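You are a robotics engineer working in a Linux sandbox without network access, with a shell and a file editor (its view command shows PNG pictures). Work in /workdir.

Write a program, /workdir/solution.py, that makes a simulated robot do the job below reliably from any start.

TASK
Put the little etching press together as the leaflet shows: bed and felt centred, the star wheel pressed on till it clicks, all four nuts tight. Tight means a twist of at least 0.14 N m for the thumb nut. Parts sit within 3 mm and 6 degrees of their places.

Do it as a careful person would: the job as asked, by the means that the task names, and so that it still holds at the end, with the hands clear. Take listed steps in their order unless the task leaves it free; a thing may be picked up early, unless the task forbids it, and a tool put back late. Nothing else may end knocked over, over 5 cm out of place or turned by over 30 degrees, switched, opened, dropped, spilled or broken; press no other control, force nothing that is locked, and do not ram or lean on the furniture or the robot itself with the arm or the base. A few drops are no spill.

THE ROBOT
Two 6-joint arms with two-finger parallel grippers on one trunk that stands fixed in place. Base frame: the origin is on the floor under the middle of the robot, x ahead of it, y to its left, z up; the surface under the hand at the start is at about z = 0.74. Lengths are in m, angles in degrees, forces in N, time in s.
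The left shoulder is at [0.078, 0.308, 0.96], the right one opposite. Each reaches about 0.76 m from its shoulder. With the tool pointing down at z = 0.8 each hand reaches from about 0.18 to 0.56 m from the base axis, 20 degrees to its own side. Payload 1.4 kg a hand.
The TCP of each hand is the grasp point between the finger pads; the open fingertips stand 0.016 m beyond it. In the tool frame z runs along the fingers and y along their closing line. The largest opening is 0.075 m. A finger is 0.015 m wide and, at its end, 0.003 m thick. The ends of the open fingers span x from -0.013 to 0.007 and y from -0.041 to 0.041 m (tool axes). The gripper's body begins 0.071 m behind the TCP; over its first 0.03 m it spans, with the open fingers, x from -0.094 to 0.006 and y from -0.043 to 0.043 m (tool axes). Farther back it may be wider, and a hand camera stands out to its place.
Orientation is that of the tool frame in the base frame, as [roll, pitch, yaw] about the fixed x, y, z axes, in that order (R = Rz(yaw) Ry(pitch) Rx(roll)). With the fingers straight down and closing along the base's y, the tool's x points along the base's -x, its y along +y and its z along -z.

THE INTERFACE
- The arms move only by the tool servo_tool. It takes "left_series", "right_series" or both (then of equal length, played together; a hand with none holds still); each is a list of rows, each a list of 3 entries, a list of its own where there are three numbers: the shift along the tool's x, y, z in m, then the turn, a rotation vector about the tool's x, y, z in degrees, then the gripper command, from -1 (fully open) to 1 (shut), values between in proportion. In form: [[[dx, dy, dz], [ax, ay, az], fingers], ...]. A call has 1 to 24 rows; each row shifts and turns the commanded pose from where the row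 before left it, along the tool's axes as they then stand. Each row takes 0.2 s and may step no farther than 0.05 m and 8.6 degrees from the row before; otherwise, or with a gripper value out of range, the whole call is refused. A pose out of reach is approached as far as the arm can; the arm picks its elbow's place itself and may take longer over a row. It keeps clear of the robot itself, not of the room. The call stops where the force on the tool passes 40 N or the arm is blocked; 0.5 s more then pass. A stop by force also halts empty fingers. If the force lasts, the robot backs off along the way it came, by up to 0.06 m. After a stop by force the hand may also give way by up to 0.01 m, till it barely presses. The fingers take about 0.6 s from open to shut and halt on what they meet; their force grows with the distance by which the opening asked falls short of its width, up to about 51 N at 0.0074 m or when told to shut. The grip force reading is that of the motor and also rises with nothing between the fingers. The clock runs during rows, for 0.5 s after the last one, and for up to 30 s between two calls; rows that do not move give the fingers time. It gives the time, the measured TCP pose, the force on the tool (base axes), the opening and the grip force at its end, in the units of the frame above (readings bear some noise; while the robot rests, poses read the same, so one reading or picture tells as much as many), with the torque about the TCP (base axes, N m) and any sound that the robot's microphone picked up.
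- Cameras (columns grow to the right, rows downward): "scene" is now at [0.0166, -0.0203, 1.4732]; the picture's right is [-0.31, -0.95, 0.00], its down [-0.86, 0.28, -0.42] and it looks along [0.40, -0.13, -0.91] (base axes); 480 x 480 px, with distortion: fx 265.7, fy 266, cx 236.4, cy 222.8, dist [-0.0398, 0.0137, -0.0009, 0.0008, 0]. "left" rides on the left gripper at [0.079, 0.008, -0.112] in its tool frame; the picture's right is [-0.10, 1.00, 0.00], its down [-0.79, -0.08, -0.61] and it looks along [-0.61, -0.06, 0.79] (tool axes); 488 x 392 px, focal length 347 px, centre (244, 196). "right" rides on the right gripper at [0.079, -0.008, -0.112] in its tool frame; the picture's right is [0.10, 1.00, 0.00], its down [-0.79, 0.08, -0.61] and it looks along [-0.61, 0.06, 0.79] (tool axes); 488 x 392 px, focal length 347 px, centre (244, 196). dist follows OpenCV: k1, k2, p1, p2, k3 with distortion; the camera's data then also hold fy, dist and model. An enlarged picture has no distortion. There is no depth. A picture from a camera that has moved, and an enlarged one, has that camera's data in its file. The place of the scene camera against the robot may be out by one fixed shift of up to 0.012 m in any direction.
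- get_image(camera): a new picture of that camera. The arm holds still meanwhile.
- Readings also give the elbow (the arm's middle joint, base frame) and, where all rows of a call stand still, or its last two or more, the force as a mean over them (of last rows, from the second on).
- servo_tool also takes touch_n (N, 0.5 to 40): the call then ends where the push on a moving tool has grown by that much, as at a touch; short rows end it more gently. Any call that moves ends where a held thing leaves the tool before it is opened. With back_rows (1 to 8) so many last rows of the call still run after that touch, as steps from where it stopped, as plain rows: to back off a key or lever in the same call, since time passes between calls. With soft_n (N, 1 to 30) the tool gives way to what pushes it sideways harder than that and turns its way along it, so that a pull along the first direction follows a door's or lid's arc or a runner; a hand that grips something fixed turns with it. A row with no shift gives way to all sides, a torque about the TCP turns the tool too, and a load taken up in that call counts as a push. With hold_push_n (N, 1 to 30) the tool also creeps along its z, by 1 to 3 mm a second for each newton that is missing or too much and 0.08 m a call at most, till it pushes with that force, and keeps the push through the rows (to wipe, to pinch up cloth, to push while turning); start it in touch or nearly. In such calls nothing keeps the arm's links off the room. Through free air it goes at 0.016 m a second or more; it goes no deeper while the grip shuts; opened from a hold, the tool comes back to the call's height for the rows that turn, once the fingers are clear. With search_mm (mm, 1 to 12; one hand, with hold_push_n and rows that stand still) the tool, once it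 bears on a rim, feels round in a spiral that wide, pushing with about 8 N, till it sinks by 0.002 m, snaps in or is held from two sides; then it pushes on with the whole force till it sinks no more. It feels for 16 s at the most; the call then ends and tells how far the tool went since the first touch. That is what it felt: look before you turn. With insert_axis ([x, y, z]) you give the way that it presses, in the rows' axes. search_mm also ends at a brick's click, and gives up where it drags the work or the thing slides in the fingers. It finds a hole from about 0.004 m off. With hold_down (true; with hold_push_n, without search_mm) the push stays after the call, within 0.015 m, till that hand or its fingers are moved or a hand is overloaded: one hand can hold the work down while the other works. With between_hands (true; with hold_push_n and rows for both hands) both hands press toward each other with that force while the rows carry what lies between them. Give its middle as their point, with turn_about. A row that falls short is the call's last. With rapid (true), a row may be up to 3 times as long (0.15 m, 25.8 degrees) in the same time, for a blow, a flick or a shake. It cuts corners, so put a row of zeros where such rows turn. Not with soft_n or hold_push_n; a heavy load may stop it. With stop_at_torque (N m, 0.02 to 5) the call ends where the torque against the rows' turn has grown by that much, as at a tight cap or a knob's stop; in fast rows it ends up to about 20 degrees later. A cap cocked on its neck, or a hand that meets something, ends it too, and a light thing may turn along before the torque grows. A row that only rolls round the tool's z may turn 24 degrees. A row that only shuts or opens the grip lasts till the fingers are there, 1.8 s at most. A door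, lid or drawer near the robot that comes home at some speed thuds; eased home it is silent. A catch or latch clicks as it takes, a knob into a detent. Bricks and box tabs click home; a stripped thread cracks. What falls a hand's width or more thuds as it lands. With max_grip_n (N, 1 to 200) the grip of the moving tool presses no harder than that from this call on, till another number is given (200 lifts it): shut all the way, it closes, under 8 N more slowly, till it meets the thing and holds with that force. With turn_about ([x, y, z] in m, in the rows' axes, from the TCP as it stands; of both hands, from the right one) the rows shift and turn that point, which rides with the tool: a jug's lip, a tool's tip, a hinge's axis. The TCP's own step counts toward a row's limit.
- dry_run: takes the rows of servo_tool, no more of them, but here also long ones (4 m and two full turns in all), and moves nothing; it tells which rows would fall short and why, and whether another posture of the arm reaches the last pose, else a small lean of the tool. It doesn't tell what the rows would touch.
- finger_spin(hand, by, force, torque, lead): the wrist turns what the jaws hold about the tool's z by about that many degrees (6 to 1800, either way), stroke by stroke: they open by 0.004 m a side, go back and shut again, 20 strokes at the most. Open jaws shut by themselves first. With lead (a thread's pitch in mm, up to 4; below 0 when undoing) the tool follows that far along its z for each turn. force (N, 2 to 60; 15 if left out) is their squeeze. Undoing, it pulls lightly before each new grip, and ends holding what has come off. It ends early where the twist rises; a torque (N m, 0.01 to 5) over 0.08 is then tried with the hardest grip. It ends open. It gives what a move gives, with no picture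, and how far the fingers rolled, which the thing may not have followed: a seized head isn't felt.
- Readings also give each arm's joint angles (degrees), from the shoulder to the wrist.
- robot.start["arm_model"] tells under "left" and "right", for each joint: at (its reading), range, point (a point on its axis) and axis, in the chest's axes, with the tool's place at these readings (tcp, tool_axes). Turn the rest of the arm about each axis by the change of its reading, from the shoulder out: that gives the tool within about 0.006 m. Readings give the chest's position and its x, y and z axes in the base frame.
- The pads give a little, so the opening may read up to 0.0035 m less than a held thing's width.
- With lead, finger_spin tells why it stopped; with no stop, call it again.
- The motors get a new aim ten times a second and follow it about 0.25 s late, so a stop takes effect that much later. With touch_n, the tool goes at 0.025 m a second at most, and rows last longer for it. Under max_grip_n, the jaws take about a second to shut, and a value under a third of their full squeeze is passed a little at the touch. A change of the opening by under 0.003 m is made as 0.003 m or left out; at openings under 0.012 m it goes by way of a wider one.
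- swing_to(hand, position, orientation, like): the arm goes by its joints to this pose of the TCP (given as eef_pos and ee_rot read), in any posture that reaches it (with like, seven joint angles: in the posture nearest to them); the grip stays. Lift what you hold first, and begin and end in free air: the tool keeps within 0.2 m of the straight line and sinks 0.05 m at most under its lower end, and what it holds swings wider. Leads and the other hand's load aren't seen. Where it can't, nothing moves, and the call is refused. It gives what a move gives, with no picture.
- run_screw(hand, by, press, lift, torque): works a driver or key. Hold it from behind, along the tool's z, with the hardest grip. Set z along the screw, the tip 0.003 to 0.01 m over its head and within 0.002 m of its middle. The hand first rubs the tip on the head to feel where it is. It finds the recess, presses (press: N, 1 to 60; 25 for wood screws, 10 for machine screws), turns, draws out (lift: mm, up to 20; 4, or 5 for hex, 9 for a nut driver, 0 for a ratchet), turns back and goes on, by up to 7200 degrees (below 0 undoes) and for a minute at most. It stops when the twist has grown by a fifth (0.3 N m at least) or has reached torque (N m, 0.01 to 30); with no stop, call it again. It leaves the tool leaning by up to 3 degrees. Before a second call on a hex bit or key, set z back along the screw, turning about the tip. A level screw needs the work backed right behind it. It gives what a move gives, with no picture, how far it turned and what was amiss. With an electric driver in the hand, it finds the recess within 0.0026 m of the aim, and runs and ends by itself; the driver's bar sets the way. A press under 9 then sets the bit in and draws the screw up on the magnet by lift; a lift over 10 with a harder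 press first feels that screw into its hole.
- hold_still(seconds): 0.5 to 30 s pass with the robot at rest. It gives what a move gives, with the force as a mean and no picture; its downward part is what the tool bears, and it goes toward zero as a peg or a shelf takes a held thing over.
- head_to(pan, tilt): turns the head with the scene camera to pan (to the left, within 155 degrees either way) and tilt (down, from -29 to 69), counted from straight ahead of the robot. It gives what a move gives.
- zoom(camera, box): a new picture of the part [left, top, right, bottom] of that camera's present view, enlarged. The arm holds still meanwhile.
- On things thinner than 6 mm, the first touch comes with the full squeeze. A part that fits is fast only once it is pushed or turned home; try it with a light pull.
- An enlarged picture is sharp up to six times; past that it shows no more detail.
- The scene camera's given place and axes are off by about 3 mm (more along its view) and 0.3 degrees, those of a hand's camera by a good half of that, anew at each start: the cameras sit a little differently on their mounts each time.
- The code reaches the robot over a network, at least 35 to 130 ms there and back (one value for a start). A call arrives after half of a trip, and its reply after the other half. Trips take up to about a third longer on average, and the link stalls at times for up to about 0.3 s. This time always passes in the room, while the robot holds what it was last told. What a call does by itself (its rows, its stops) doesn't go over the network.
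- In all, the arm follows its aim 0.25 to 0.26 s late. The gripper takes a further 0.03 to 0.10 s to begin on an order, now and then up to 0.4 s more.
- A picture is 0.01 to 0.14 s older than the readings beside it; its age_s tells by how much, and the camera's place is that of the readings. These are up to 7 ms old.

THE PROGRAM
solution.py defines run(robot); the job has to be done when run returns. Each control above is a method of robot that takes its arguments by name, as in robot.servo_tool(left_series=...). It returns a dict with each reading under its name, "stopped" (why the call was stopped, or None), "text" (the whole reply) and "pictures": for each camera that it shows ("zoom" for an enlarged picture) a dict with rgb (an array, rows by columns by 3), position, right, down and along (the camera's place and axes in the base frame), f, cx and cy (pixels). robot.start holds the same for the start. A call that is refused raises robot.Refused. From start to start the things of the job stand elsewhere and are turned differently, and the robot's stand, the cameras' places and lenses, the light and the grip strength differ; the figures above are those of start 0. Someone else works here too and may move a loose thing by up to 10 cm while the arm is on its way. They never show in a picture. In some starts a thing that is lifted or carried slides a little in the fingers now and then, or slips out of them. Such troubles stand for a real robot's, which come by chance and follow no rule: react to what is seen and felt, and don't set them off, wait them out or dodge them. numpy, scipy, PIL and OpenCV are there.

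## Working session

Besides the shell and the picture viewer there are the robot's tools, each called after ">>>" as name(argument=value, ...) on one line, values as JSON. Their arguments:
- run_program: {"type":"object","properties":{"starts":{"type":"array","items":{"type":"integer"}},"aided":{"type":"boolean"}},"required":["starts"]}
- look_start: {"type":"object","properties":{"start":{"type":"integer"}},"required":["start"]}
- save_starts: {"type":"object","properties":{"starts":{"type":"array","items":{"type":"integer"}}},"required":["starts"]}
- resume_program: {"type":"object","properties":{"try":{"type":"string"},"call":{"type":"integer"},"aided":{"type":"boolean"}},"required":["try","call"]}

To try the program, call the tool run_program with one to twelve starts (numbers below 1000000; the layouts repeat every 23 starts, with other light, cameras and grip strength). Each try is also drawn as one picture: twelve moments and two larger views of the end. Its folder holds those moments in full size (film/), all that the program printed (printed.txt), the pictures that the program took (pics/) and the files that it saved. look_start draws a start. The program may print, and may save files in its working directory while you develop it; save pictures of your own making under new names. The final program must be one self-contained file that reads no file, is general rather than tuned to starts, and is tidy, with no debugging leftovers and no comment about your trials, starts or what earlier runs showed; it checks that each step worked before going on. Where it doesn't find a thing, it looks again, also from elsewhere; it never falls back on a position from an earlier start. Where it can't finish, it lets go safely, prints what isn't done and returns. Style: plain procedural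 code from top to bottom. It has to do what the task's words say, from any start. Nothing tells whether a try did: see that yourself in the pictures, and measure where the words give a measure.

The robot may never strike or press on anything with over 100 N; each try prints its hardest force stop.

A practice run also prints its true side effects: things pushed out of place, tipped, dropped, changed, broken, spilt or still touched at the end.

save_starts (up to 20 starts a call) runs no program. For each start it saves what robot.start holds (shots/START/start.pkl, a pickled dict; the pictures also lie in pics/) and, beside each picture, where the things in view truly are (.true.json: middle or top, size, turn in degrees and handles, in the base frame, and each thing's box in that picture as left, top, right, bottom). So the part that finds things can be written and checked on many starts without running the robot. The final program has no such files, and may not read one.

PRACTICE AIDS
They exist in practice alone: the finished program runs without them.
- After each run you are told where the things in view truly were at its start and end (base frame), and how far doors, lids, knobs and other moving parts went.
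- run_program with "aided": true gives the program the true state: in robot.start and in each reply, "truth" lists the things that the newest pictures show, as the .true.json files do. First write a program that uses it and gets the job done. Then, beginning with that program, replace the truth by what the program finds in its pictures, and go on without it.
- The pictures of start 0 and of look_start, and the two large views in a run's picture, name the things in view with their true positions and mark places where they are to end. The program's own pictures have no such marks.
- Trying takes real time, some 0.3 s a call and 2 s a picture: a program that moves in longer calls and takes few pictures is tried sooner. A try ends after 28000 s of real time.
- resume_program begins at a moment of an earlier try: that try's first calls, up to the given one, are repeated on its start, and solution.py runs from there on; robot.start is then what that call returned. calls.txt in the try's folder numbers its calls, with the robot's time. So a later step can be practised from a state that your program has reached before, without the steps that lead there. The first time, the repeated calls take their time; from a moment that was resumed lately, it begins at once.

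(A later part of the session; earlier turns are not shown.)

>>> run_program(starts=[0,12,17,9,13])

```text
start 0: the program ran to its end; ended at 789 s after 445 calls; force stops 0; side effects: ep bed is still touched; picture: runs/033_start0/film.png
truly, at the start (base frame, m): press base middle [0.382, -0.159, 0.817], turned -4.0 degrees; side cheek middle [0.555, 0.17, 0.805], turned -90.0 degrees; pressure block middle [0.381, 0.218, 0.763], turned 144.0 degrees; bridge bar middle [0.475, 0.17, 0.762], turned -90.0 degrees; guide roller middle [0.4, 0.08, 0.756], turned -90.0 degrees; side cheek middle [0.555, 0.06, 0.805], turned -90.0 degrees; pressure block middle [0.295, 0.095, 0.763], turned -94.0 degrees; bridge bar middle [0.475, 0.06, 0.762], turned -90.0 degrees; guide roller middle [0.4, 0.028, 0.756], turned -90.0 degrees; long drive roller middle [0.38, -0.327, 0.764], turned -93.0 degrees; black top roller middle [0.389, -0.389, 0.764], turned -93.0 degrees; press bed middle [0.56, -0.415, 0.762], turned -93.0 degrees; press felt middle [0.476, -0.441, 0.759], turned -93.0 degrees; star wheel middle [0.321, -0.507, 0.765], turned 99.0 degrees; thumb nut middle [0.297, 0.223, 0.756], turned 25.0 degrees; thumb nut middle [0.295, 0.171, 0.756], turned -135.0 degrees
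truly, at the end (base frame, m): press base middle [0.377, -0.074, 0.817], turned 0.0 degrees; side cheek middle [0.377, -0.035, 0.812], turned -180.0 degrees; pressure block middle [0.381, 0.218, 0.763], turned 144.0 degrees; bridge bar middle [0.475, 0.17, 0.762], turned -90.0 degrees; guide roller middle [0.455, -0.073, 0.806], turned 0.0 degrees; side cheek middle [0.377, -0.112, 0.812], turned -180.0 degrees; pressure block middle [0.295, 0.095, 0.763], turned -94.0 degrees; bridge bar middle [0.475, 0.06, 0.762], turned -90.0 degrees; guide roller middle [0.298, -0.074, 0.806], turned 0.0 degrees; long drive roller middle [0.377, -0.084, 0.798], turned 1.0 degrees; black top roller middle [0.389, -0.389, 0.764], turned -93.0 degrees; press bed middle [0.558, -0.414, 0.811], turned -93.0 degrees; press felt middle [0.476, -0.441, 0.759], turned -93.0 degrees; star wheel middle [0.378, -0.147, 0.798], turned 1.0 degrees; thumb nut middle [0.297, 0.223, 0.756], turned 25.0 degrees; thumb nut middle [0.295, 0.171, 0.756], turned -135.0 degrees
ol stopped in row 4 (right hand): touch
[431 t770]    slide right miss [ 1.1  0.4 -6.8 -0.1 -0.1  0. ] F [-1.1 -0.9  0.2]
[432 t771]    slide right miss [-0.3 -0.2  1.7 -0.1 -0.4  0. ] F [ 2.6  0.2 -1.7]
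[432 t771] grip bed right False cost 3.4 open 67.4 hold [  55.    0.   12.    0. -180.    0.] lean 1 
[432 t771] checkpoint bed
[435 t773]    see right bed True 0.81 n173 s0.6 [ 0.8  0.1  1.   0.2 -0.3 -0. ] 
[436 t774]    slide right miss [-2.  -0.4  1.5  0.1  0.1 -0. ] F [-0.8 -0.4 -1.5]
[437 t777] arrive [ 2.2 -0.4  3.4  0.2 -0.3 -0.1] 
[438 t777]    see right bed True 0.81 n174 s0.9 [-0.4 -0.1 -0.1 -0.1  0.1 -0. ] 
[439 t779] arrive [-1.7 -0.2 -3.2 -0.2  0.2  0.1] 
[440 t781] arrive [-0.7 -0.3 -1.6  0.2 -0.1 -0.1] 
[441 t783]    slide right miss [-0.4  1.2  0.1 -0.4  0.2  0.3] F [-3.4  0.9  1.1]
[442 t784] grip bed right True cost 3.7 open 55.4 hold [  55.    0.   12.    0. -180.    0.] lean 0 
[443 t786]    slide right miss [-0.2 -0.8  7.3 -0.3 -0.2 -0.1] F [ 6.6 -0.6 -2.7]
[444 t786]    see right bed True 0.85 n142 s1.2 [-0.9  0.1 -1.4 -0.2  0.4 -0.1] 
[444 t786] TROUBLE no free way for the right arm ['advance', 'insert', 'travel', 'route']
Trouble: no free way for the right arm
[444 t786] checkpoint trouble?
[445 t789]    slide right miss [ 2.2  0.4  1.7 -0.  -0.2  0. ] F [ 1.1 -0.5 -3.7]
[445 t789] TROUBLE no free way for the right arm ['g', 'put_down', 'travel', 'route']
Trouble: no free way for the right arm
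[445 t789] checkpoint trouble?
[445 t789] TROUBLE no free way for the right arm ['g', 'put_down', 'travel', 'route']
Trouble: no free way for the right arm
[445 t789] checkpoint trouble?
[445 t789] TROUBLE no free way for the right arm ['g', 'put_down', 'travel', 'route']
Trouble: no free way for the right arm
[445 t789] checkpoint trouble?
[445 t789] TROUBLE no free way for the right arm ['g', 'put_down', 'travel', 'route']
Trouble: no free way for the right arm
[445 t789] checkpoint trouble?
[445 t789] TROUBLE no free way for the right arm ['g', 'put_down', 'travel', 'route']
Trouble: no free way for the right arm
[445 t789] checkpoint trouble?
[445 t789] TROUBLE no free way for the right arm ['g', 'put_down', 'travel', 'route']
Trouble: no free way for the right arm
[445 t789] checkpoint end
[445 t789] END [('cheek', array([-0.7, -0.8,  0.2])), ('cheek', array([-0.6,  0.6, -0.4])), ('guide', array([-1. , -0.4, -0.1])), ('guide', array([ 0.8,  1.1, -1.3])), ('drive', array([ 0.1, -2.8, -1.7])), ('wheel', array([-1.3,  0.1,  0.1]))] cpu 172

start 12: the program ran to its end; ended at 6068 s after 2570 calls; force stops 1, the hardest at 43 N; side effects: none; picture: runs/033_start12/film.png
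truly, at the start (base frame, m): press base middle [0.456, -0.107, 0.817], turned -142.0 degrees; side cheek middle [0.555, 0.22, 0.805], turned -90.0 degrees; pressure block middle [0.375, 0.274, 0.763], turned 28.0 degrees; bridge bar middle [0.475, 0.22, 0.762], turned -90.0 degrees; guide roller middle [0.4, 0.13, 0.756], turned -90.0 degrees; side cheek middle [0.555, 0.11, 0.805], turned -90.0 degrees; pressure block middle [0.395, 0.19, 0.763], turned -90.0 degrees; bridge bar middle [0.284, 0.159, 0.753], turned -177.0 degrees; guide roller middle [0.4, 0.078, 0.756], turned -90.0 degrees; long drive roller middle [0.366, -0.282, 0.764], turned -91.0 degrees; black top roller middle [0.376, -0.344, 0.764], turned -91.0 degrees; press bed middle [0.547, -0.365, 0.762], turned -91.0 degrees; press felt middle [0.464, -0.394, 0.759], turned -91.0 degrees; star wheel middle [0.319, -0.434, 0.765], turned 94.0 degrees; thumb nut middle [0.438, 0.17, 0.756], turned 129.0 degrees; thumb nut middle [0.304, 0.265, 0.756], turned -98.0 degrees
truly, at the end (base frame, m): press base middle [0.359, -0.064, 0.817], turned -29.0 degrees; side cheek middle [0.341, -0.097, 0.812], turned 152.0 degrees; pressure block middle [0.378, -0.03, 0.862], turned -29.0 degrees; bridge bar middle [0.377, -0.031, 0.881], turned 151.0 degrees; guide roller middle [0.291, -0.027, 0.806], turned 151.0 degrees; side cheek middle [0.378, -0.03, 0.812], turned -29.0 degrees; pressure block middle [0.342, -0.097, 0.862], turned -28.0 degrees; bridge bar middle [0.341, -0.098, 0.881], turned 151.0 degrees; guide roller middle [0.427, -0.101, 0.806], turned -29.0 degrees; long drive roller middle [0.355, -0.073, 0.798], turned -29.0 degrees; black top roller middle [0.359, -0.063, 0.842],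 turned -28.0 degrees; press bed middle [0.354, -0.063, 0.818], turned 152.0 degrees; press felt middle [0.355, -0.062, 0.825], turned -28.0 degrees; star wheel middle [0.324, -0.127, 0.798], turned -29.0 degrees; thumb nut middle [0.353, -0.017, 0.895], turned 157.0 degrees; thumb nut middle [0.365, -0.111, 0.894], turned 67.0 degrees
 0.1] 
[2564 t6045]    see left cheek False 0.78 n21 s0.7 [-0.5  0.   0.5 -0.  -0.  -0. ] 
[2564 t6045]    see left cheek True 0.83 n186 s0.7 [-0.2  0.2  0.2 -0.   0.  -0. ] 
[2564 t6045]    see left bridge True 0.84 n35 s0.5 [0.1 0.1 0.  0.1 0.1 0.1] 
[2564 t6045]    see left bridge True 0.84 n115 s0.9 [-0.1  0.1  0.  -0.  -0.  -0.1] 
[2564 t6045]    see left drive False 0.78 n13 s0.4 [ 0.   0.   0.1  0.1 -0.1 -0.1] 
[2564 t6045]    see left nut True 0.82 n186 s0.7 [-0.2  0.2  0.1  0.   0.1  0.3] 
[2564 t6045] measure True nut miss [ 0.3  1.6 -1.3  0.1  0.1  0. ] in hand  
[2565 t6051]   TEXT servo_tool stops so far: 1, the hardest at 43 N
[2565 t6051] stroke 59 None [0.02 0.01 0.11] [-4.   2.7  0.9] open 23.4 [-0.5 -0.6  0.6  0.1  0.5 -1.9] h 1.33
[2566 t6055]   TEXT servo_tool stops so far: 1, the hardest at 43 N
[2567 t6055]    see left base True 0.72 n175 s1.3 [-0.5 -0.4  1.  -0.1  0.   0.1] 
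[2567 t6055]    see left cheek False 0.75 n15 s0.9 [-0.2  0.2  0.2 -0.   0.   0. ] 
[2567 t6055]    see left cheek True 0.83 n183 s1.1 [-0.1  0.3  0.2  0.  -0.   0. ] 
[2567 t6055]    see left bridge True 0.85 n39 s0.6 [-0.   0.   0.2  0.1  0.   0.1] 
[2567 t6055]    see left bridge True 0.84 n119 s0.6 [-0.   0.1 -0.  -0.   0.  -0. ] 
[2567 t6055]    see left drive False 0.70 n11 s0.8 [ 0.1 -0.  -0.3 -0.  -0.3 -0.1] 
[2567 t6055]    see left nut True 0.81 n186 s0.4 [-0.3  0.   0.2  0.1  0.1 -0.3] 
[2567 t6055] measure True nut miss [ 0.4  1.6 -1.3  0.   0.   0. ] in hand  
[2568 t6057]   TEXT servo_tool stops so far: 1, the hardest at 43 N
[2568 t6057]    slide left miss [ 0.5 -1.4  0.8 -0.3 -0.1 -0.3] F [-2.9  4.7 -1.7]
[2568 t6057] checkpoint trouble?
[2569 t6063]   TEXT servo_tool stops so far: 1, the hardest at 43 N
[2570 t6068]   TEXT servo_tool stops so far: 1, the hardest at 43 N
[2570 t6068] checkpoint end
[2570 t6068] END [('cheek', array([ 1.1,  0.9, -4.1])), ('cheek', array([-3.3, -0.2,  2. ])), ('bed', array([ 0.4, -0. ,  1.4])), ('bridge', array([ 3.9, -2.1,  3.5])), ('bridge', array([-2.2,  1. ,  2.4])), ('felt', array([ 1. , -0.1,  0.7])), ('guide', array([-0.3,  0.2, -0.2])), ('guide', array([ 0.4, -0.6, -0.9])), ('drive', array([ 1.5, -0.5, -1.6])), ('top', array([-0.7,  0.3,  0.4])), ('wheel', array([-1.2,  0.4, -0.2])), ('block', array([-0.7, -0.5,  0.3])), ('block', array([-1.7, -0.3,  0. ])), ('nut', array([ 1.7,  1.4, -1. ])), ('nut', array([ 0.2,  0.2, -1.3])), ('nut', array([-0.2,  3.4, -0.1])), ('nut', array([ 0.4,  1.6, -1.3]))] cpu 489

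start 17: the program ran to its end; ended at 2325 s after 1250 calls; force stops 1, the hardest at 40 N; side effects: none; picture: runs/033_start17/film.png
truly, at the start (base frame, m): press base middle [0.485, -0.163, 0.817], turned 0.0 degrees; side cheek middle [0.605, 0.22, 0.805], turned -90.0 degrees; pressure block middle [0.48, 0.245, 0.763], turned -10.0 degrees; bridge bar middle [0.525, 0.22, 0.762], turned -90.0 degrees; guide roller middle [0.45, 0.13, 0.756], turned -90.0 degrees; side cheek middle [0.605, 0.11, 0.805], turned -90.0 degrees; pressure block middle [0.411, 0.235, 0.763], turned 22.0 degrees; bridge bar middle [0.525, 0.11, 0.762], turned -90.0 degrees; guide roller middle [0.45, 0.078, 0.756], turned -90.0 degrees; long drive roller middle [0.418, -0.286, 0.764], turned -90.0 degrees; black top roller middle [0.43, -0.348, 0.764], turned -90.0 degrees; press bed middle [0.602, -0.365, 0.762], turned -90.0 degrees; press felt middle [0.52, -0.395, 0.759], turned -90.0 degrees; star wheel middle [0.387, -0.454, 0.765], turned 66.0 degrees; thumb nut middle [0.44, 0.169, 0.756], turned -168.0 degrees; thumb nut middle [0.388, 0.179, 0.756], turned 71.0 degrees
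truly, at the end (base frame, m): press base middle [0.397, -0.046, 0.817], turned 15.0 degrees; side cheek middle [0.387, -0.01, 0.812], turned -164.0 degrees; pressure block middle [0.408, -0.084, 0.862], turned 16.0 degrees; bridge bar middle [0.386, -0.009, 0.881], turned -165.0 degrees; guide roller middle [0.322, -0.067, 0.806], turned -165.0 degrees; side cheek middle [0.407, -0.083, 0.812], turned -165.0 degrees; pressure block middle [0.387, -0.01, 0.862], turned 15.0 degrees; bridge bar middle [0.407, -0.082, 0.881], turned 16.0 degrees; black top roller middle [0.397, -0.048, 0.842], turned 16.0 degrees; press bed middle [0.397, -0.047, 0.818], turned 15.0 degrees; press felt middle [0.399, -0.046, 0.825], turned 15.0 degrees; star wheel middle [0.417, -0.118, 0.798], turned 16.0 degrees; thumb nut middle [0.359, -0.017, 0.901], turned 48.0 degrees; thumb nut middle [0.434, -0.075, 0.894], turned 95.0 degrees; thumb nut middle [0.38, -0.09, 0.9], turned 51.0 degrees; thumb nut middle [0.413, -0.002, 0.893], turned -49.0 degrees
2]    see left bridge False 0.00 n0  
[1242 t2302]    see left bridge True 0.82 n85 s1.6 [ 3.4 -1.9 -2.2 -1.3 -0.8  0.6] 
[1242 t2302]    see left drive False 0.00 n0  
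[1242 t2302]    see left nut True 0.85 n40 s1.5 [ 3.2  0.2 -0.5 -0.2  0.1 -1.3] 
[1242 t2302] measure True nut miss [ 0.6  0.  -2.  -0.1 -0.2  0. ] in hand  
[1243 t2304]    slide left miss [ 18.2 -19.4   7.2  -5.9  -3.8   1.2] F [-9.7  2.3 10. ]
[1244 t2306]   STOP servo_tool stopped in row 4 (left hand): the force on the tool passed its limit at 40 N (the readings are from after the stop)
[1244 t2306]   TEXT servo_tool stops so far: 1, the hardest at 40 N
[1244 t2306] stroke 3 STOP [ 0.   -0.08 -0.01] [-4.6  5.8 -0.4] open 0.0 [  25.8    1.5    9.2   -5.     0.9 -117.9] h 2.04
[1245 t2308]   TEXT servo_tool stops so far: 1, the hardest at 40 N
[1246 t2308]    see left base False 0.00 n0  
[1246 t2308]    see left cheek False 0.00 n0  
[1246 t2308]    see left cheek False 0.00 n0  
[1246 t2308]    see left bridge False 0.00 n0  
[1246 t2308]    see left bridge True 0.63 n73 s4.0 [-1.9 -8.4  3.2  7.7 -1.3  1.4] 
[1246 t2308]    see left drive False 0.00 n0  
[1246 t2308]    see left nut False 0.43 n78 s2.0 [ 1.1 -0.3  0.   0.4  0.7  8.5] 
[1246 t2308] measure False nut miss [ 0.6  0.  -2.1 -0.1 -0.2  0. ] in hand  
[1247 t2310]   TEXT servo_tool stops so far: 1, the hardest at 40 N
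[1247 t2310]    slide left miss [-57.1  49.5 -14.6  15.8  13.7  -5.7] F [-1.3  2.2 -1.6]
[1247 t2310] TROUBLE no way to turn a nut ['attempt', 'tighten', 'screw', 'stroke_for']
Trouble: no way to turn a nut
[1247 t2310] checkpoint trouble?
[1248 t2318]   TEXT servo_tool stops so far: 1, the hardest at 40 N
[1249 t2324]   TEXT servo_tool stops so far: 1, the hardest at 40 N
[1250 t2325]   TEXT servo_tool stops so far: 1, the hardest at 40 N
[1250 t2325] checkpoint end
[1250 t2325] END [('cheek', array([ 4.2, -1.4, -8.2])), ('cheek', array([ 0.6,  0.5, -0.6])), ('bed', array([0.7, 0.2, 0.2])), ('bridge', array([-0.6,  0.6, -0. ])), ('bridge', array([-1.8, 10.1, -0.3])), ('felt', array([-0.2,  0. ,  0.2])), ('guide', array([-0.5, -0.1, -0.7])), ('guide', array([-0.2, -0.1, -0.9])), ('drive', array([-1.6, -2. ,  2.4])), ('top', array([-0.3,  2. , -0.4])), ('wheel', array([-1.5, -0.1,  0.2])), ('block', array([-1.9, -0.6, -1.1])), ('block', array([-1.8,  0.4, -1.6])), ('nut', array([ 0.6, -0. , -7.7])), ('nut', array([-0.9, -0.6, -7.8])), ('nut', array([ 0.1,  0.1, -0.3])), ('nut', array([ 0.6,  0. , -2.1]))] cpu 341

start 9: the program ran to its end; ended at 798 s after 428 calls; force stops 0; side effects: ep bed is still touched; picture: runs/033_start9/film.png
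truly, at the start (base frame, m): press base middle [0.553, 0.027, 0.817], turned 90.0 degrees; side cheek middle [0.655, 0.37, 0.805], turned -90.0 degrees; pressure block middle [0.495, 0.4, 0.763], turned -90.0 degrees; bridge bar middle [0.546, 0.41, 0.754], turned 111.0 degrees; guide roller middle [0.5, 0.28, 0.756], turned -90.0 degrees; side cheek middle [0.655, 0.26, 0.805], turned -90.0 degrees; pressure block middle [0.457, 0.42, 0.763], turned 176.0 degrees; bridge bar middle [0.575, 0.26, 0.762], turned -90.0 degrees; guide roller middle [0.5, 0.228, 0.756], turned -90.0 degrees; long drive roller middle [0.468, -0.136, 0.764], turned -90.0 degrees; black top roller middle [0.48, -0.198, 0.764], turned -90.0 degrees; press bed middle [0.652, -0.215, 0.762], turned -90.0 degrees; press felt middle [0.57, -0.245, 0.759], turned -90.0 degrees; star wheel middle [0.46, -0.285, 0.765], turned -45.0 degrees; thumb nut middle [0.5, 0.335, 0.756], turned -105.0 degrees; thumb nut middle [0.383, 0.24, 0.751], turned -161.0 degrees
truly, at the end (base frame, m): press base middle [0.44, 0.066, 0.817], turned 33.0 degrees; side cheek middle [0.462, 0.034, 0.812], turned -147.0 degrees; pressure block middle [0.495, 0.4, 0.763], turned -90.0 degrees; bridge bar middle [0.546, 0.41, 0.754], turned 111.0 degrees; guide roller middle [0.375, 0.024, 0.806], turned -147.0 degrees; side cheek middle [0.42, 0.099, 0.812], turned -147.0 degrees; pressure block middle [0.457, 0.42, 0.763], turned 176.0 degrees; bridge bar middle [0.575, 0.26, 0.762], turned -90.0 degrees; guide roller middle [0.506, 0.108, 0.806], turned -147.0 degrees; long drive roller middle [0.446, 0.058, 0.798], turned 34.0 degrees; black top roller middle [0.48, -0.198, 0.764], turned -90.0 degrees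; press bed middle [0.632, -0.211, 0.813], turned -111.0 degrees; press felt middle [0.556, -0.242, 0.759], turned -106.0 degrees; star wheel middle [0.481, 0.006, 0.798], turned -146.0 degrees; thumb nut middle [0.5, 0.335, 0.756], turned -105.0 degrees; thumb nut middle [0.382, 0.241, 0.751], turned -158.0 degrees
vo_tool stopped in row 4 (right hand): touch
[412 t769]    slide right miss [ -2.3   0.3 -12.3   0.    0.4   0. ] F [-6.6  1.8 -0.3]
[413 t770]    slide right miss [ 2.5 -0.2  7.8 -0.1 -0.6 -0.1] F [-0.6  0.1 -2.2]
[413 t770] grip bed right False cost 20.8 open 62.5 hold [-63.   0.  13.   0. 150.  -0.] lean 30 
[413 t770] checkpoint bed
[417 t780]    see right bed True 0.84 n187 s0.1 [-0.3  0.1 -0.2  0.2 -0.   0.1] 
[418 t781]    slide right miss [ 4.5 -1.2  6.5  0.1 -1.2 -0. ] F [ 0.6 -0.5 -2. ]
[419 t784] arrive [ 2.   1.   4.4  0.  -0.4 -0.1] 
[420 t784]    see right bed True 0.82 n173 s2.3 [ 1.  -0.9  0.4 -0.1 -0.2 -0.1] 
[421 t786] arrive [-1.   0.5 -1.3  0.   0.  -0. ] 
[422 t788] arrive [ 1.3 -1.2 -0.4 -0.2  0.  -0.1] 
[423 t790] arrive [-0.2 -1.1 -1.3  0.2  0.1 -0.2] 
[424 t792]    slide right miss [-0.4  1.3  0.9 -0.1  0.3  0.1] F [-0.1  0.6  0.9]
[425 t793] grip bed right True cost 61.4 open 55.4 hold [ -6.  -0.  14. 177.   0.  31.] lean 20 
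[426 t795]    slide right miss [ 2.2 -0.2  7.7 -0.  -0.7 -0. ] F [ 1.   0.2 -3. ]
[427 t795]    see right bed True 0.84 n108 s0.7 [-0.2  0.  -1.   0.3  0.2  0.3] 
[427 t795] TROUBLE no place for the bed ['get_at', 'g', 'set_aside', 'put_away']
Trouble: no place for the bed
[427 t795] checkpoint trouble?
[428 t798]    slide right miss [-0.7  0.  -0.9  0.   0.1  0.1] F [-1.5 -0.6 -2.7]
[428 t798] TROUBLE no place for the bed ['free_hands', 'free_hands', 'stow', 'put_away']
Trouble: no place for the bed
[428 t798] checkpoint trouble?
[428 t798] TROUBLE no place for the bed ['free_hands', 'free_hands', 'stow', 'put_away']
Trouble: no place for the bed
[428 t798] checkpoint trouble?
[428 t798] TROUBLE no place for the bed ['free_hands', 'free_hands', 'stow', 'put_away']
Trouble: no place for the bed
[428 t798] checkpoint trouble?
[428 t798] TROUBLE no place for the bed ['free_hands', 'free_hands', 'stow', 'put_away']
Trouble: no place for the bed
[428 t798] checkpoint trouble?
[428 t798] TROUBLE no place for the bed ['free_hands', 'free_hands', 'stow', 'put_away']
Trouble: no place for the bed
[428 t798] checkpoint trouble?
[428 t798] TROUBLE no place for the bed ['free_hands', 'free_hands', 'stow', 'put_away']
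Trouble: no place for the bed
[428 t798] checkpoint end
[428 t798] END [('cheek', array([-0.4,  0.8,  0.2])), ('cheek', array([-0.4, -0.5, -1.3])), ('guide', array([ 0.1,  0.5, -1. ])), ('guide', array([ 0.1, -0.6, -1.3])), ('drive', array([-0.6, -1. ,  1. ])), ('wheel', array([-0.9,  0.2,  0. ]))] cpu 152

start 13: the program ran to its end; ended at 8795 s after 3291 calls; force stops 1, the hardest at 58 N; side effects: none; picture: runs/033_start13/film.png
truly, at the start (base frame, m): press base middle [0.534, -0.055, 0.817], turned -80.0 degrees; side cheek middle [0.595, 0.27, 0.805], turned -87.0 degrees; pressure block middle [0.434, 0.291, 0.763], turned -87.0 degrees; bridge bar middle [0.515, 0.265, 0.762], turned -87.0 degrees; guide roller middle [0.445, 0.172, 0.756], turned -87.0 degrees; side cheek middle [0.601, 0.16, 0.805], turned -87.0 degrees; pressure block middle [0.347, 0.165, 0.763], turned 135.0 degrees; bridge bar middle [0.505, 0.342, 0.745], turned -178.0 degrees; guide roller middle [0.448, 0.12, 0.756], turned -87.0 degrees; long drive roller middle [0.407, -0.229, 0.764], turned -92.0 degrees; black top roller middle [0.416, -0.292, 0.764], turned -92.0 degrees; press bed middle [0.588, -0.315, 0.762], turned -92.0 degrees; press felt middle [0.505, -0.342, 0.759], turned -92.0 degrees; star wheel middle [0.394, -0.378, 0.765], turned -47.0 degrees; thumb nut middle [0.45, 0.236, 0.756], turned 56.0 degrees; thumb nut middle [0.394, 0.308, 0.756], turned -174.0 degrees
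truly, at the end (base frame, m): press base middle [0.397, -0.005, 0.817], turned -17.0 degrees; side cheek middle [0.386, -0.041, 0.812], turned 163.0 degrees; pressure block middle [0.387, -0.041, 0.862], turned 163.0 degrees; bridge bar middle [0.409, 0.032, 0.881], turned -16.0 degrees; guide roller middle [0.471, -0.028, 0.806], turned 163.0 degrees; side cheek middle [0.408, 0.032, 0.812], turned 163.0 degrees; pressure block middle [0.409, 0.033, 0.862], turned 163.0 degrees; bridge bar middle [0.387, -0.041, 0.881], turned 162.0 degrees; guide roller middle [0.322, 0.017, 0.806], turned 163.0 degrees; long drive roller middle [0.395, -0.015, 0.798], turned -17.0 degrees; black top roller middle [0.397, -0.004, 0.842], turned -17.0 degrees; press bed middle [0.396, -0.004, 0.818], turned -18.0 degrees; press felt middle [0.396, -0.003, 0.825], turned 162.0 degrees; star wheel middle [0.377, -0.075, 0.798], turned -17.0 degrees; thumb nut middle [0.413, -0.049, 0.893], turned -80.0 degrees; thumb nut middle [0.381, 0.04, 0.895], turned -145.0 degrees
8769]    see left cheek True 0.75 n49 s0.8 [-0.4 -0.1  0.5 -0.   0.  -0.1] 
[3284 t8769]    see left cheek True 0.82 n203 s0.2 [-0.1 -0.   0.1  0.  -0.  -0. ] 
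[3284 t8769]    see left bridge False 0.86 n24 s1.8 [ 0.3  0.4  0.1 -0.   0.  -0. ] 
[3284 t8769]    see left bridge True 0.83 n123 s0.3 [-0.  -0.   0.1  0.  -0.   0. ] 
[3284 t8769]    see left drive False 0.57 n20 s1.3 [-0.   0.1 -0.3 -0.1 -0.5 -0.1] 
[3284 t8769]    see left nut True 0.83 n190 s0.3 [-0.2 -0.1  0.2  0.  -0.  -0.2] 
[3284 t8769] measure True nut miss [-0.2 -0.3 -1.9  1.1 -0.1  0. ] in hand  
[3285 t8776] stroke 59 None [-0.03  0.    0.18] [-4.3  2.9 -0.9] open 22.8 [-0.7  1.1  1.9  0.3  0.1 -2.5] h 1.87
[3287 t8781]    see left base True 0.78 n139 s1.1 [ 0.3  0.3 -0.3  0.1 -0.  -0.1] 
[3287 t8781]    see left cheek True 0.78 n41 s0.8 [-0.2  0.   0.4 -0.   0.  -0. ] 
[3287 t8781]    see left cheek True 0.83 n202 s0.3 [-0.1  0.   0.1 -0.   0.   0. ] 
[3287 t8781]    see left bridge False 0.86 n22 s1.8 [ 0.5  0.5 -0.  -0.   0.  -0. ] 
[3287 t8781]    see left bridge True 0.83 n118 s0.4 [-0.   0.   0.1  0.   0.  -0. ] 
[3287 t8781]    see left drive False 0.68 n25 s0.4 [ 0.2  0.1 -0.4 -0.  -0.2 -0. ] 
[3287 t8781]    see left nut True 0.84 n189 s0.3 [-0.1  0.   0.1 -0.1 -0.  -0.3] 
[3287 t8781] measure True nut miss [-0.2 -0.3 -1.9  1.1 -0.1  0. ] in hand  
[3288 t8783]    slide left miss [ 0.7 -0.4  1.  -0.   0.1 -0.1] F [-3.3  2.3 -1.9]
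[3288 t8783] checkpoint trouble?
[3289 t8785]   STOP servo_tool stopped in row 3 (left hand): the force on the tool passed its limit at 58 N (the readings are from after the stop)
[3289 t8785]   TEXT servo_tool stops so far: 1, the hardest at 58 N
[3290 t8791]   TEXT servo_tool stops so far: 1, the hardest at 58 N
[3291 t8795]   TEXT servo_tool stops so far: 1, the hardest at 58 N
[3291 t8795] checkpoint end
[3291 t8795] END [('cheek', array([-0. , -0.2,  1.2])), ('cheek', array([-0.2,  0.6,  1.7])), ('bed', array([-1.4,  0.3,  1.8])), ('bridge', array([-2.1, -1.5,  3.3])), ('bridge', array([-2.3, -1.5,  2.9])), ('felt', array([-2.1, -0.7, -0.2])), ('guide', array([-0. ,  0.4, -0.7])), ('guide', array([0.3, 0.3, 0.2])), ('drive', array([-2.8, -0.7,  1.2])), ('top', array([-0.5,  0.3,  1. ])), ('wheel', array([-0.2, -0. , -0.4])), ('block', array([-1.2, -0.5,  0.1])), ('block', array([-0.9,  0.1,  0.3])), ('nut', array([0.3, 0.1, 0.1])), ('nut', array([-0.4, -0.6, -1.1])), ('nut', array([-2.4, -2. ,  1. ])), ('nut', array([-0.2, -0.3, -1.9]))] cpu 565
```

```bash
cd /workdir; ls; wc -l src/*.py; ls runs | tail -20; cat L.sh; cat dev/x_go.py
```

```text
L.sh
build.py
dev
ed.py
mont.py
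pics
runs
shots
solution.py
src
start0
   214 src/10_geometry.py
   112 src/20_parts.py
    66 src/30_arm.py
   184 src/40_filter.py
   236 src/50_vision.py
   339 src/55_find.py
   272 src/60_motion.py
   177 src/65_survey.py
   239 src/70_grasp.py
   164 src/72_stance.py
   243 src/75_skills.py
   153 src/80_base.py
   188 src/85_seat.py
   123 src/87_fasten.py
    45 src/90_job.py
  2755 total
020_start0
021_start0
022_start0
023_start0
024_start0
025_start0
026_start0
027_start0
028_start0
029_start0
030_start0
031_start0
031_start1
031_start12
032_start12
033_start0
033_start12
033_start13
033_start17
033_start9
#!/bin/bash
# L.sh run start [pattern-to-drop]
grep -vE "^\S+ \S+    (slide|see)|^  |^Traceback|^<run_path>|${3:-XXXX}" runs/$1_start$2/printed.txt | cut -c1-${W:-165}
import traceback
_adv=advance
def advance(kind):
    if kind==open('/workdir/dev/stop.txt').read().strip(): raise KeyboardInterrupt
    _adv(kind);save(kind)
_fh=free_hands
def free_hands():
    save('trouble?');_fh()
_T=Trouble.__init__
def _init(s,*a):
    _T(s,*a)
    if 'look from' not in a[0]: log('TROUBLE',*a,[f.name for f in traceback.extract_stack()[-5:-1]])
Trouble.__init__=_init
def run(robot):
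    if not restore(robot):
        wake(Spy(robot));list_parts()
        if not attempt(get_ready,tries=2): return
        log(world.red,[spot(b.T) for b in world.boards],[p.kind for p in missing()]);save()
    try:
        if not mounted(): attempt(place_base,tries=4)
        for kind in SEATS:
            if not attempt(mount,kind,tries=5): break
        else: attempt(tighten,tries=2)
    except KeyboardInterrupt: pass
    except Exception: traceback.print_exc(limit=-4,file=sys.stdout)
    attempt(free_hands,tries=2);save('end')
    log('END',[(q.kind,seat_miss(q,SEATS[q.kind][q.number]).round(1)[:3]) for q in mounted()],f'cpu {time.process_time():.0f}')
```

```bash
cd /workdir; cat src/87*.py src/90*.py
```

```text
# ---------------------------------------------------------------- the wheel and the nuts

NUT_WIDTH = 23.2


def hold_down(arm, shunned):
    """Press the base onto the table with an empty hand, clear of the shunned shapes; False if it cannot get there."""
    tools = where(world.base) @ braces()[0]
    costs = reach_cost(arm, tools, [40 * Z]) + braces()[1]
    costs += room_cost(lifted(tools, 8), np.full(len(tools), BRACE_OPENING - 7), obstacles(arm), [20 * Z, 45 * Z])
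    costs += (30 - clearance(gripper_shape(BRACE_OPENING), tools, shunned, 30)) / 3
    for i in cheapest(costs, 1):
        set_fingers(arm, BRACE_OPENING)
        travel(arm, lifted(tools[i], 45))
        look(arm.camera, [world.base] + parts_of('cheek'))
        steer(arm, lifted(where(world.base) @ braces()[0][i], 30), 1.5)
        steer(arm, lifted(where(world.base) @ braces()[0][i], 7), 1.5)
        slide(arm, lifted(arm.tool, -14), 3, touch_n=4)
        servo([(arm, [arm.aim] * 8)], hold_push_n=25, hold_down=True)
        return True
    return False


def press(arm, most):
    """Push the wheel along its shaft, harder and harder until it clicks, and ease off again.

    Each joint is given its share of the push, so that the soft wrist keeps its angles and the wheel stays straight.
    """
    wrist, start, trim = STIFFNESS < 1, arm.read, np.zeros(6)
    for push in np.arange(6, most + 1, 4):
        trim += 0.8 * (start - arm.read)
        aim = np.where(wrist, start + trim, arm.read) + push * push_lead(arm, arm.read, where(world.base))
        poses = in_rows(arm, [forward(arm, aim)])
        stopped = servo([(arm, poses + poses[-1:] * 2)])
        log('press', push, stopped, 'F', arm.force, 'T', arm.torque, 'moved', (arm.read - start).round(1), 'lead', (aim - arm.read).round(1), between(forward(arm, start), forward(arm, arm.read)).round(1))
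        if stopped or world.clicked or norm(spot(forward(arm, arm.read)) - spot(forward(arm, start))) > 25:
            break
    slack = np.where(wrist, start, arm.read - 0.3 * push * push_lead(arm, arm.read, where(world.base)))
    servo([(arm, in_rows(arm, forward(arm, np.linspace(solve(arm, arm.aim), slack, 10)[1:])))])


def press_home(arm, seat):
    """Press the wheel on until it clicks, with the other hand holding the base down if a light push does not do."""
    for most in (18, 42, 42):
        if world.clicked:
            return
        lead = push_lead(arm, arm.read, where(world.base))
        aims = [(gripper_shape(22), forward(arm, true_joints(arm) + push * lead)) for push in (0, 12, 24, 36)]
        braced = most > 20 and hold_down(other(arm), aims)
        press(arm, most)
        if braced:
            withdraw(other(arm))
            park(other(arm))
        loosen(world.base, six((2, 0.01), (0.01, 1)))
        after_contact(arm, seat)


def press_again(wheel):
    """Take hold of the wheel on its shaft and press it home."""
    B, T = where(world.base), where(wheel)
    options = [pick for arm in world.arms for pick in picks(arm, wheel, T, grasps('wheel').costs, 100)]
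    costs = np.array([pick.own + work_cost(pick.arm, 'wheel', B, inverse(B) @ T @ pick.hold[None])[0] for pick in options])
    for i in cheapest(costs, 1):
        if grip(wheel, options[i]):
            wheel.seated, seat = False, SEATS['wheel'][0] @ symmetries('wheel', True)
            seat = seat[(seat[:, :3, :3] * (inverse(B) @ T)[:3, :3]).sum((1, 2)).argmax()]
            press_home(options[i].arm, seat)
            release(options[i].arm, Record(seat=seat), 0)


def start_thread(arm):
    """Turn the nut in the hand onto its rod, as far as the wrist goes."""
    B = where(world.base)
    tools = lifted(B, -1.5) @ about_rod(inverse(B) @ arm.tool, np.arange(1, 25) * 7.5)
    free = (leeway(arm, tools) > 2) & (room_along(arm, solve(arm, tools), 3, False) > 1)
    follow(arm, tools[:max(np.r_[free, False].argmin(), 4)])


def stroke_for(nut):
    """The arm and the poses of its tool, in the base's frame, for the best stroke on a nut that is right down."""
    way, B, found = ways('nut', nut.number), where(world.base), []
    for arm, angle in itertools.product(world.arms, (60, 90, 120)):
        costs = work_cost(arm, 'nut', B, way.tools, angle) + grasps('nut').costs[way.index] + 400 / angle
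        for i in cheapest(costs, 25):
            tools = about_rod(way.tools[i], np.arange(0, angle + 1, 7.5))
            room = room_cost(B @ tools[::2], np.full(len(tools[::2]), NUT_WIDTH + 2), obstacles(arm, [nut]), [12 * Z]).max()
            found.append((costs[i] + room, arm, tools))
    cost, arm, tools = min(found, key=lambda stroke: stroke[0], default=(np.inf, None, None))
    if cost == np.inf:
        raise Trouble('no way to turn a nut')
    return arm, tools


def screw(nut, down_to):
    """Turn a nut stroke by stroke until it is down to a height over its seat, or tight."""
    arm, stroke = stroke_for(nut)
    seat, opening, lead = SEATS['nut'][nut.number], NUT_WIDTH + 9, np.zeros(6)

    def tools():
        return lifted(where(world.base), height_over(nut, seat)) @ stroke

    use(arm)
    set_fingers(arm, opening)
    travel(arm, hover_above(arm, tools()[0], opening))
    measure(nut, seat, [arm.camera])
    steer(arm, lifted(tools()[0], 15), 1.2)
    slide(arm, tools()[0], 4, touch_n=6)
    for count in range(60):
        steer(arm, tools()[0], 1.5, 1)
        lead = between(forward(arm, arm.read), arm.aim)
        arm.fingers = 1.0
        stopped = follow(arm, tools(), lead, max_grip_n=15, stop_at_torque=0.3)
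        log('stroke', count, stopped and 'STOP', arm.torque, arm.force, f'open {arm.opening:.1f}', between(arm.tool, tools()[-1]).round(1), f'h {height_over(nut, seat):.2f}')
        arm.fingers = 1 - 2 * opening / WIDEST
        done = norm(between(tools()[0], arm.tool)[3:])
        follow(arm, tools()[:int(done / 7.5) + 1][::-1], lead)
        loosen(nut, six((0.1, 0.6), (0.3, 10)))
        measure(nut, seat, [arm.camera])
        if stopped or height_over(nut, seat) < down_to:
            break
    withdraw(arm)


# ---------------------------------------------------------------- the job

def free_hands():
    """Put down what the hands hold, and take them out of the way."""
    for arm in world.arms:
        if room_along(arm, true_joints(arm)[None])[0] < 12:
            withdraw(arm)
        if arm.load:
            stow(arm)
        park(arm)


def attempt(step, *arguments, tries=8):
    """Run a step, and after each trouble free the hands and run it again; False if it never gets through."""
    for count in range(tries):
        try:
            if count:
                free_hands()
            step(*arguments)
            return True
        except (Trouble, world.robot.Refused) as trouble:
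            print('Trouble:', trouble)
    return False


def mount(kind):
    """Bring all parts of a kind to their seats."""
    for _ in range(5 * len(SEATS[kind]) + 5):
        if open_seats(kind):
            advance(kind)
    if open_seats(kind):
        raise Trouble(f'no headway with the {kind}')
    if kind == 'wheel' and not world.clicked:
        press_again(parts_of('wheel')[0])
        if not world.clicked:
            raise Trouble('the wheel does not click')


def tighten():
    """Run all nuts down, then tighten them in turn."""
    for down_to in (0.5, -9, -9):
        for nut in sorted(parts_of('nut'), key=lambda nut: nut.number):
            screw(nut, down_to)
```

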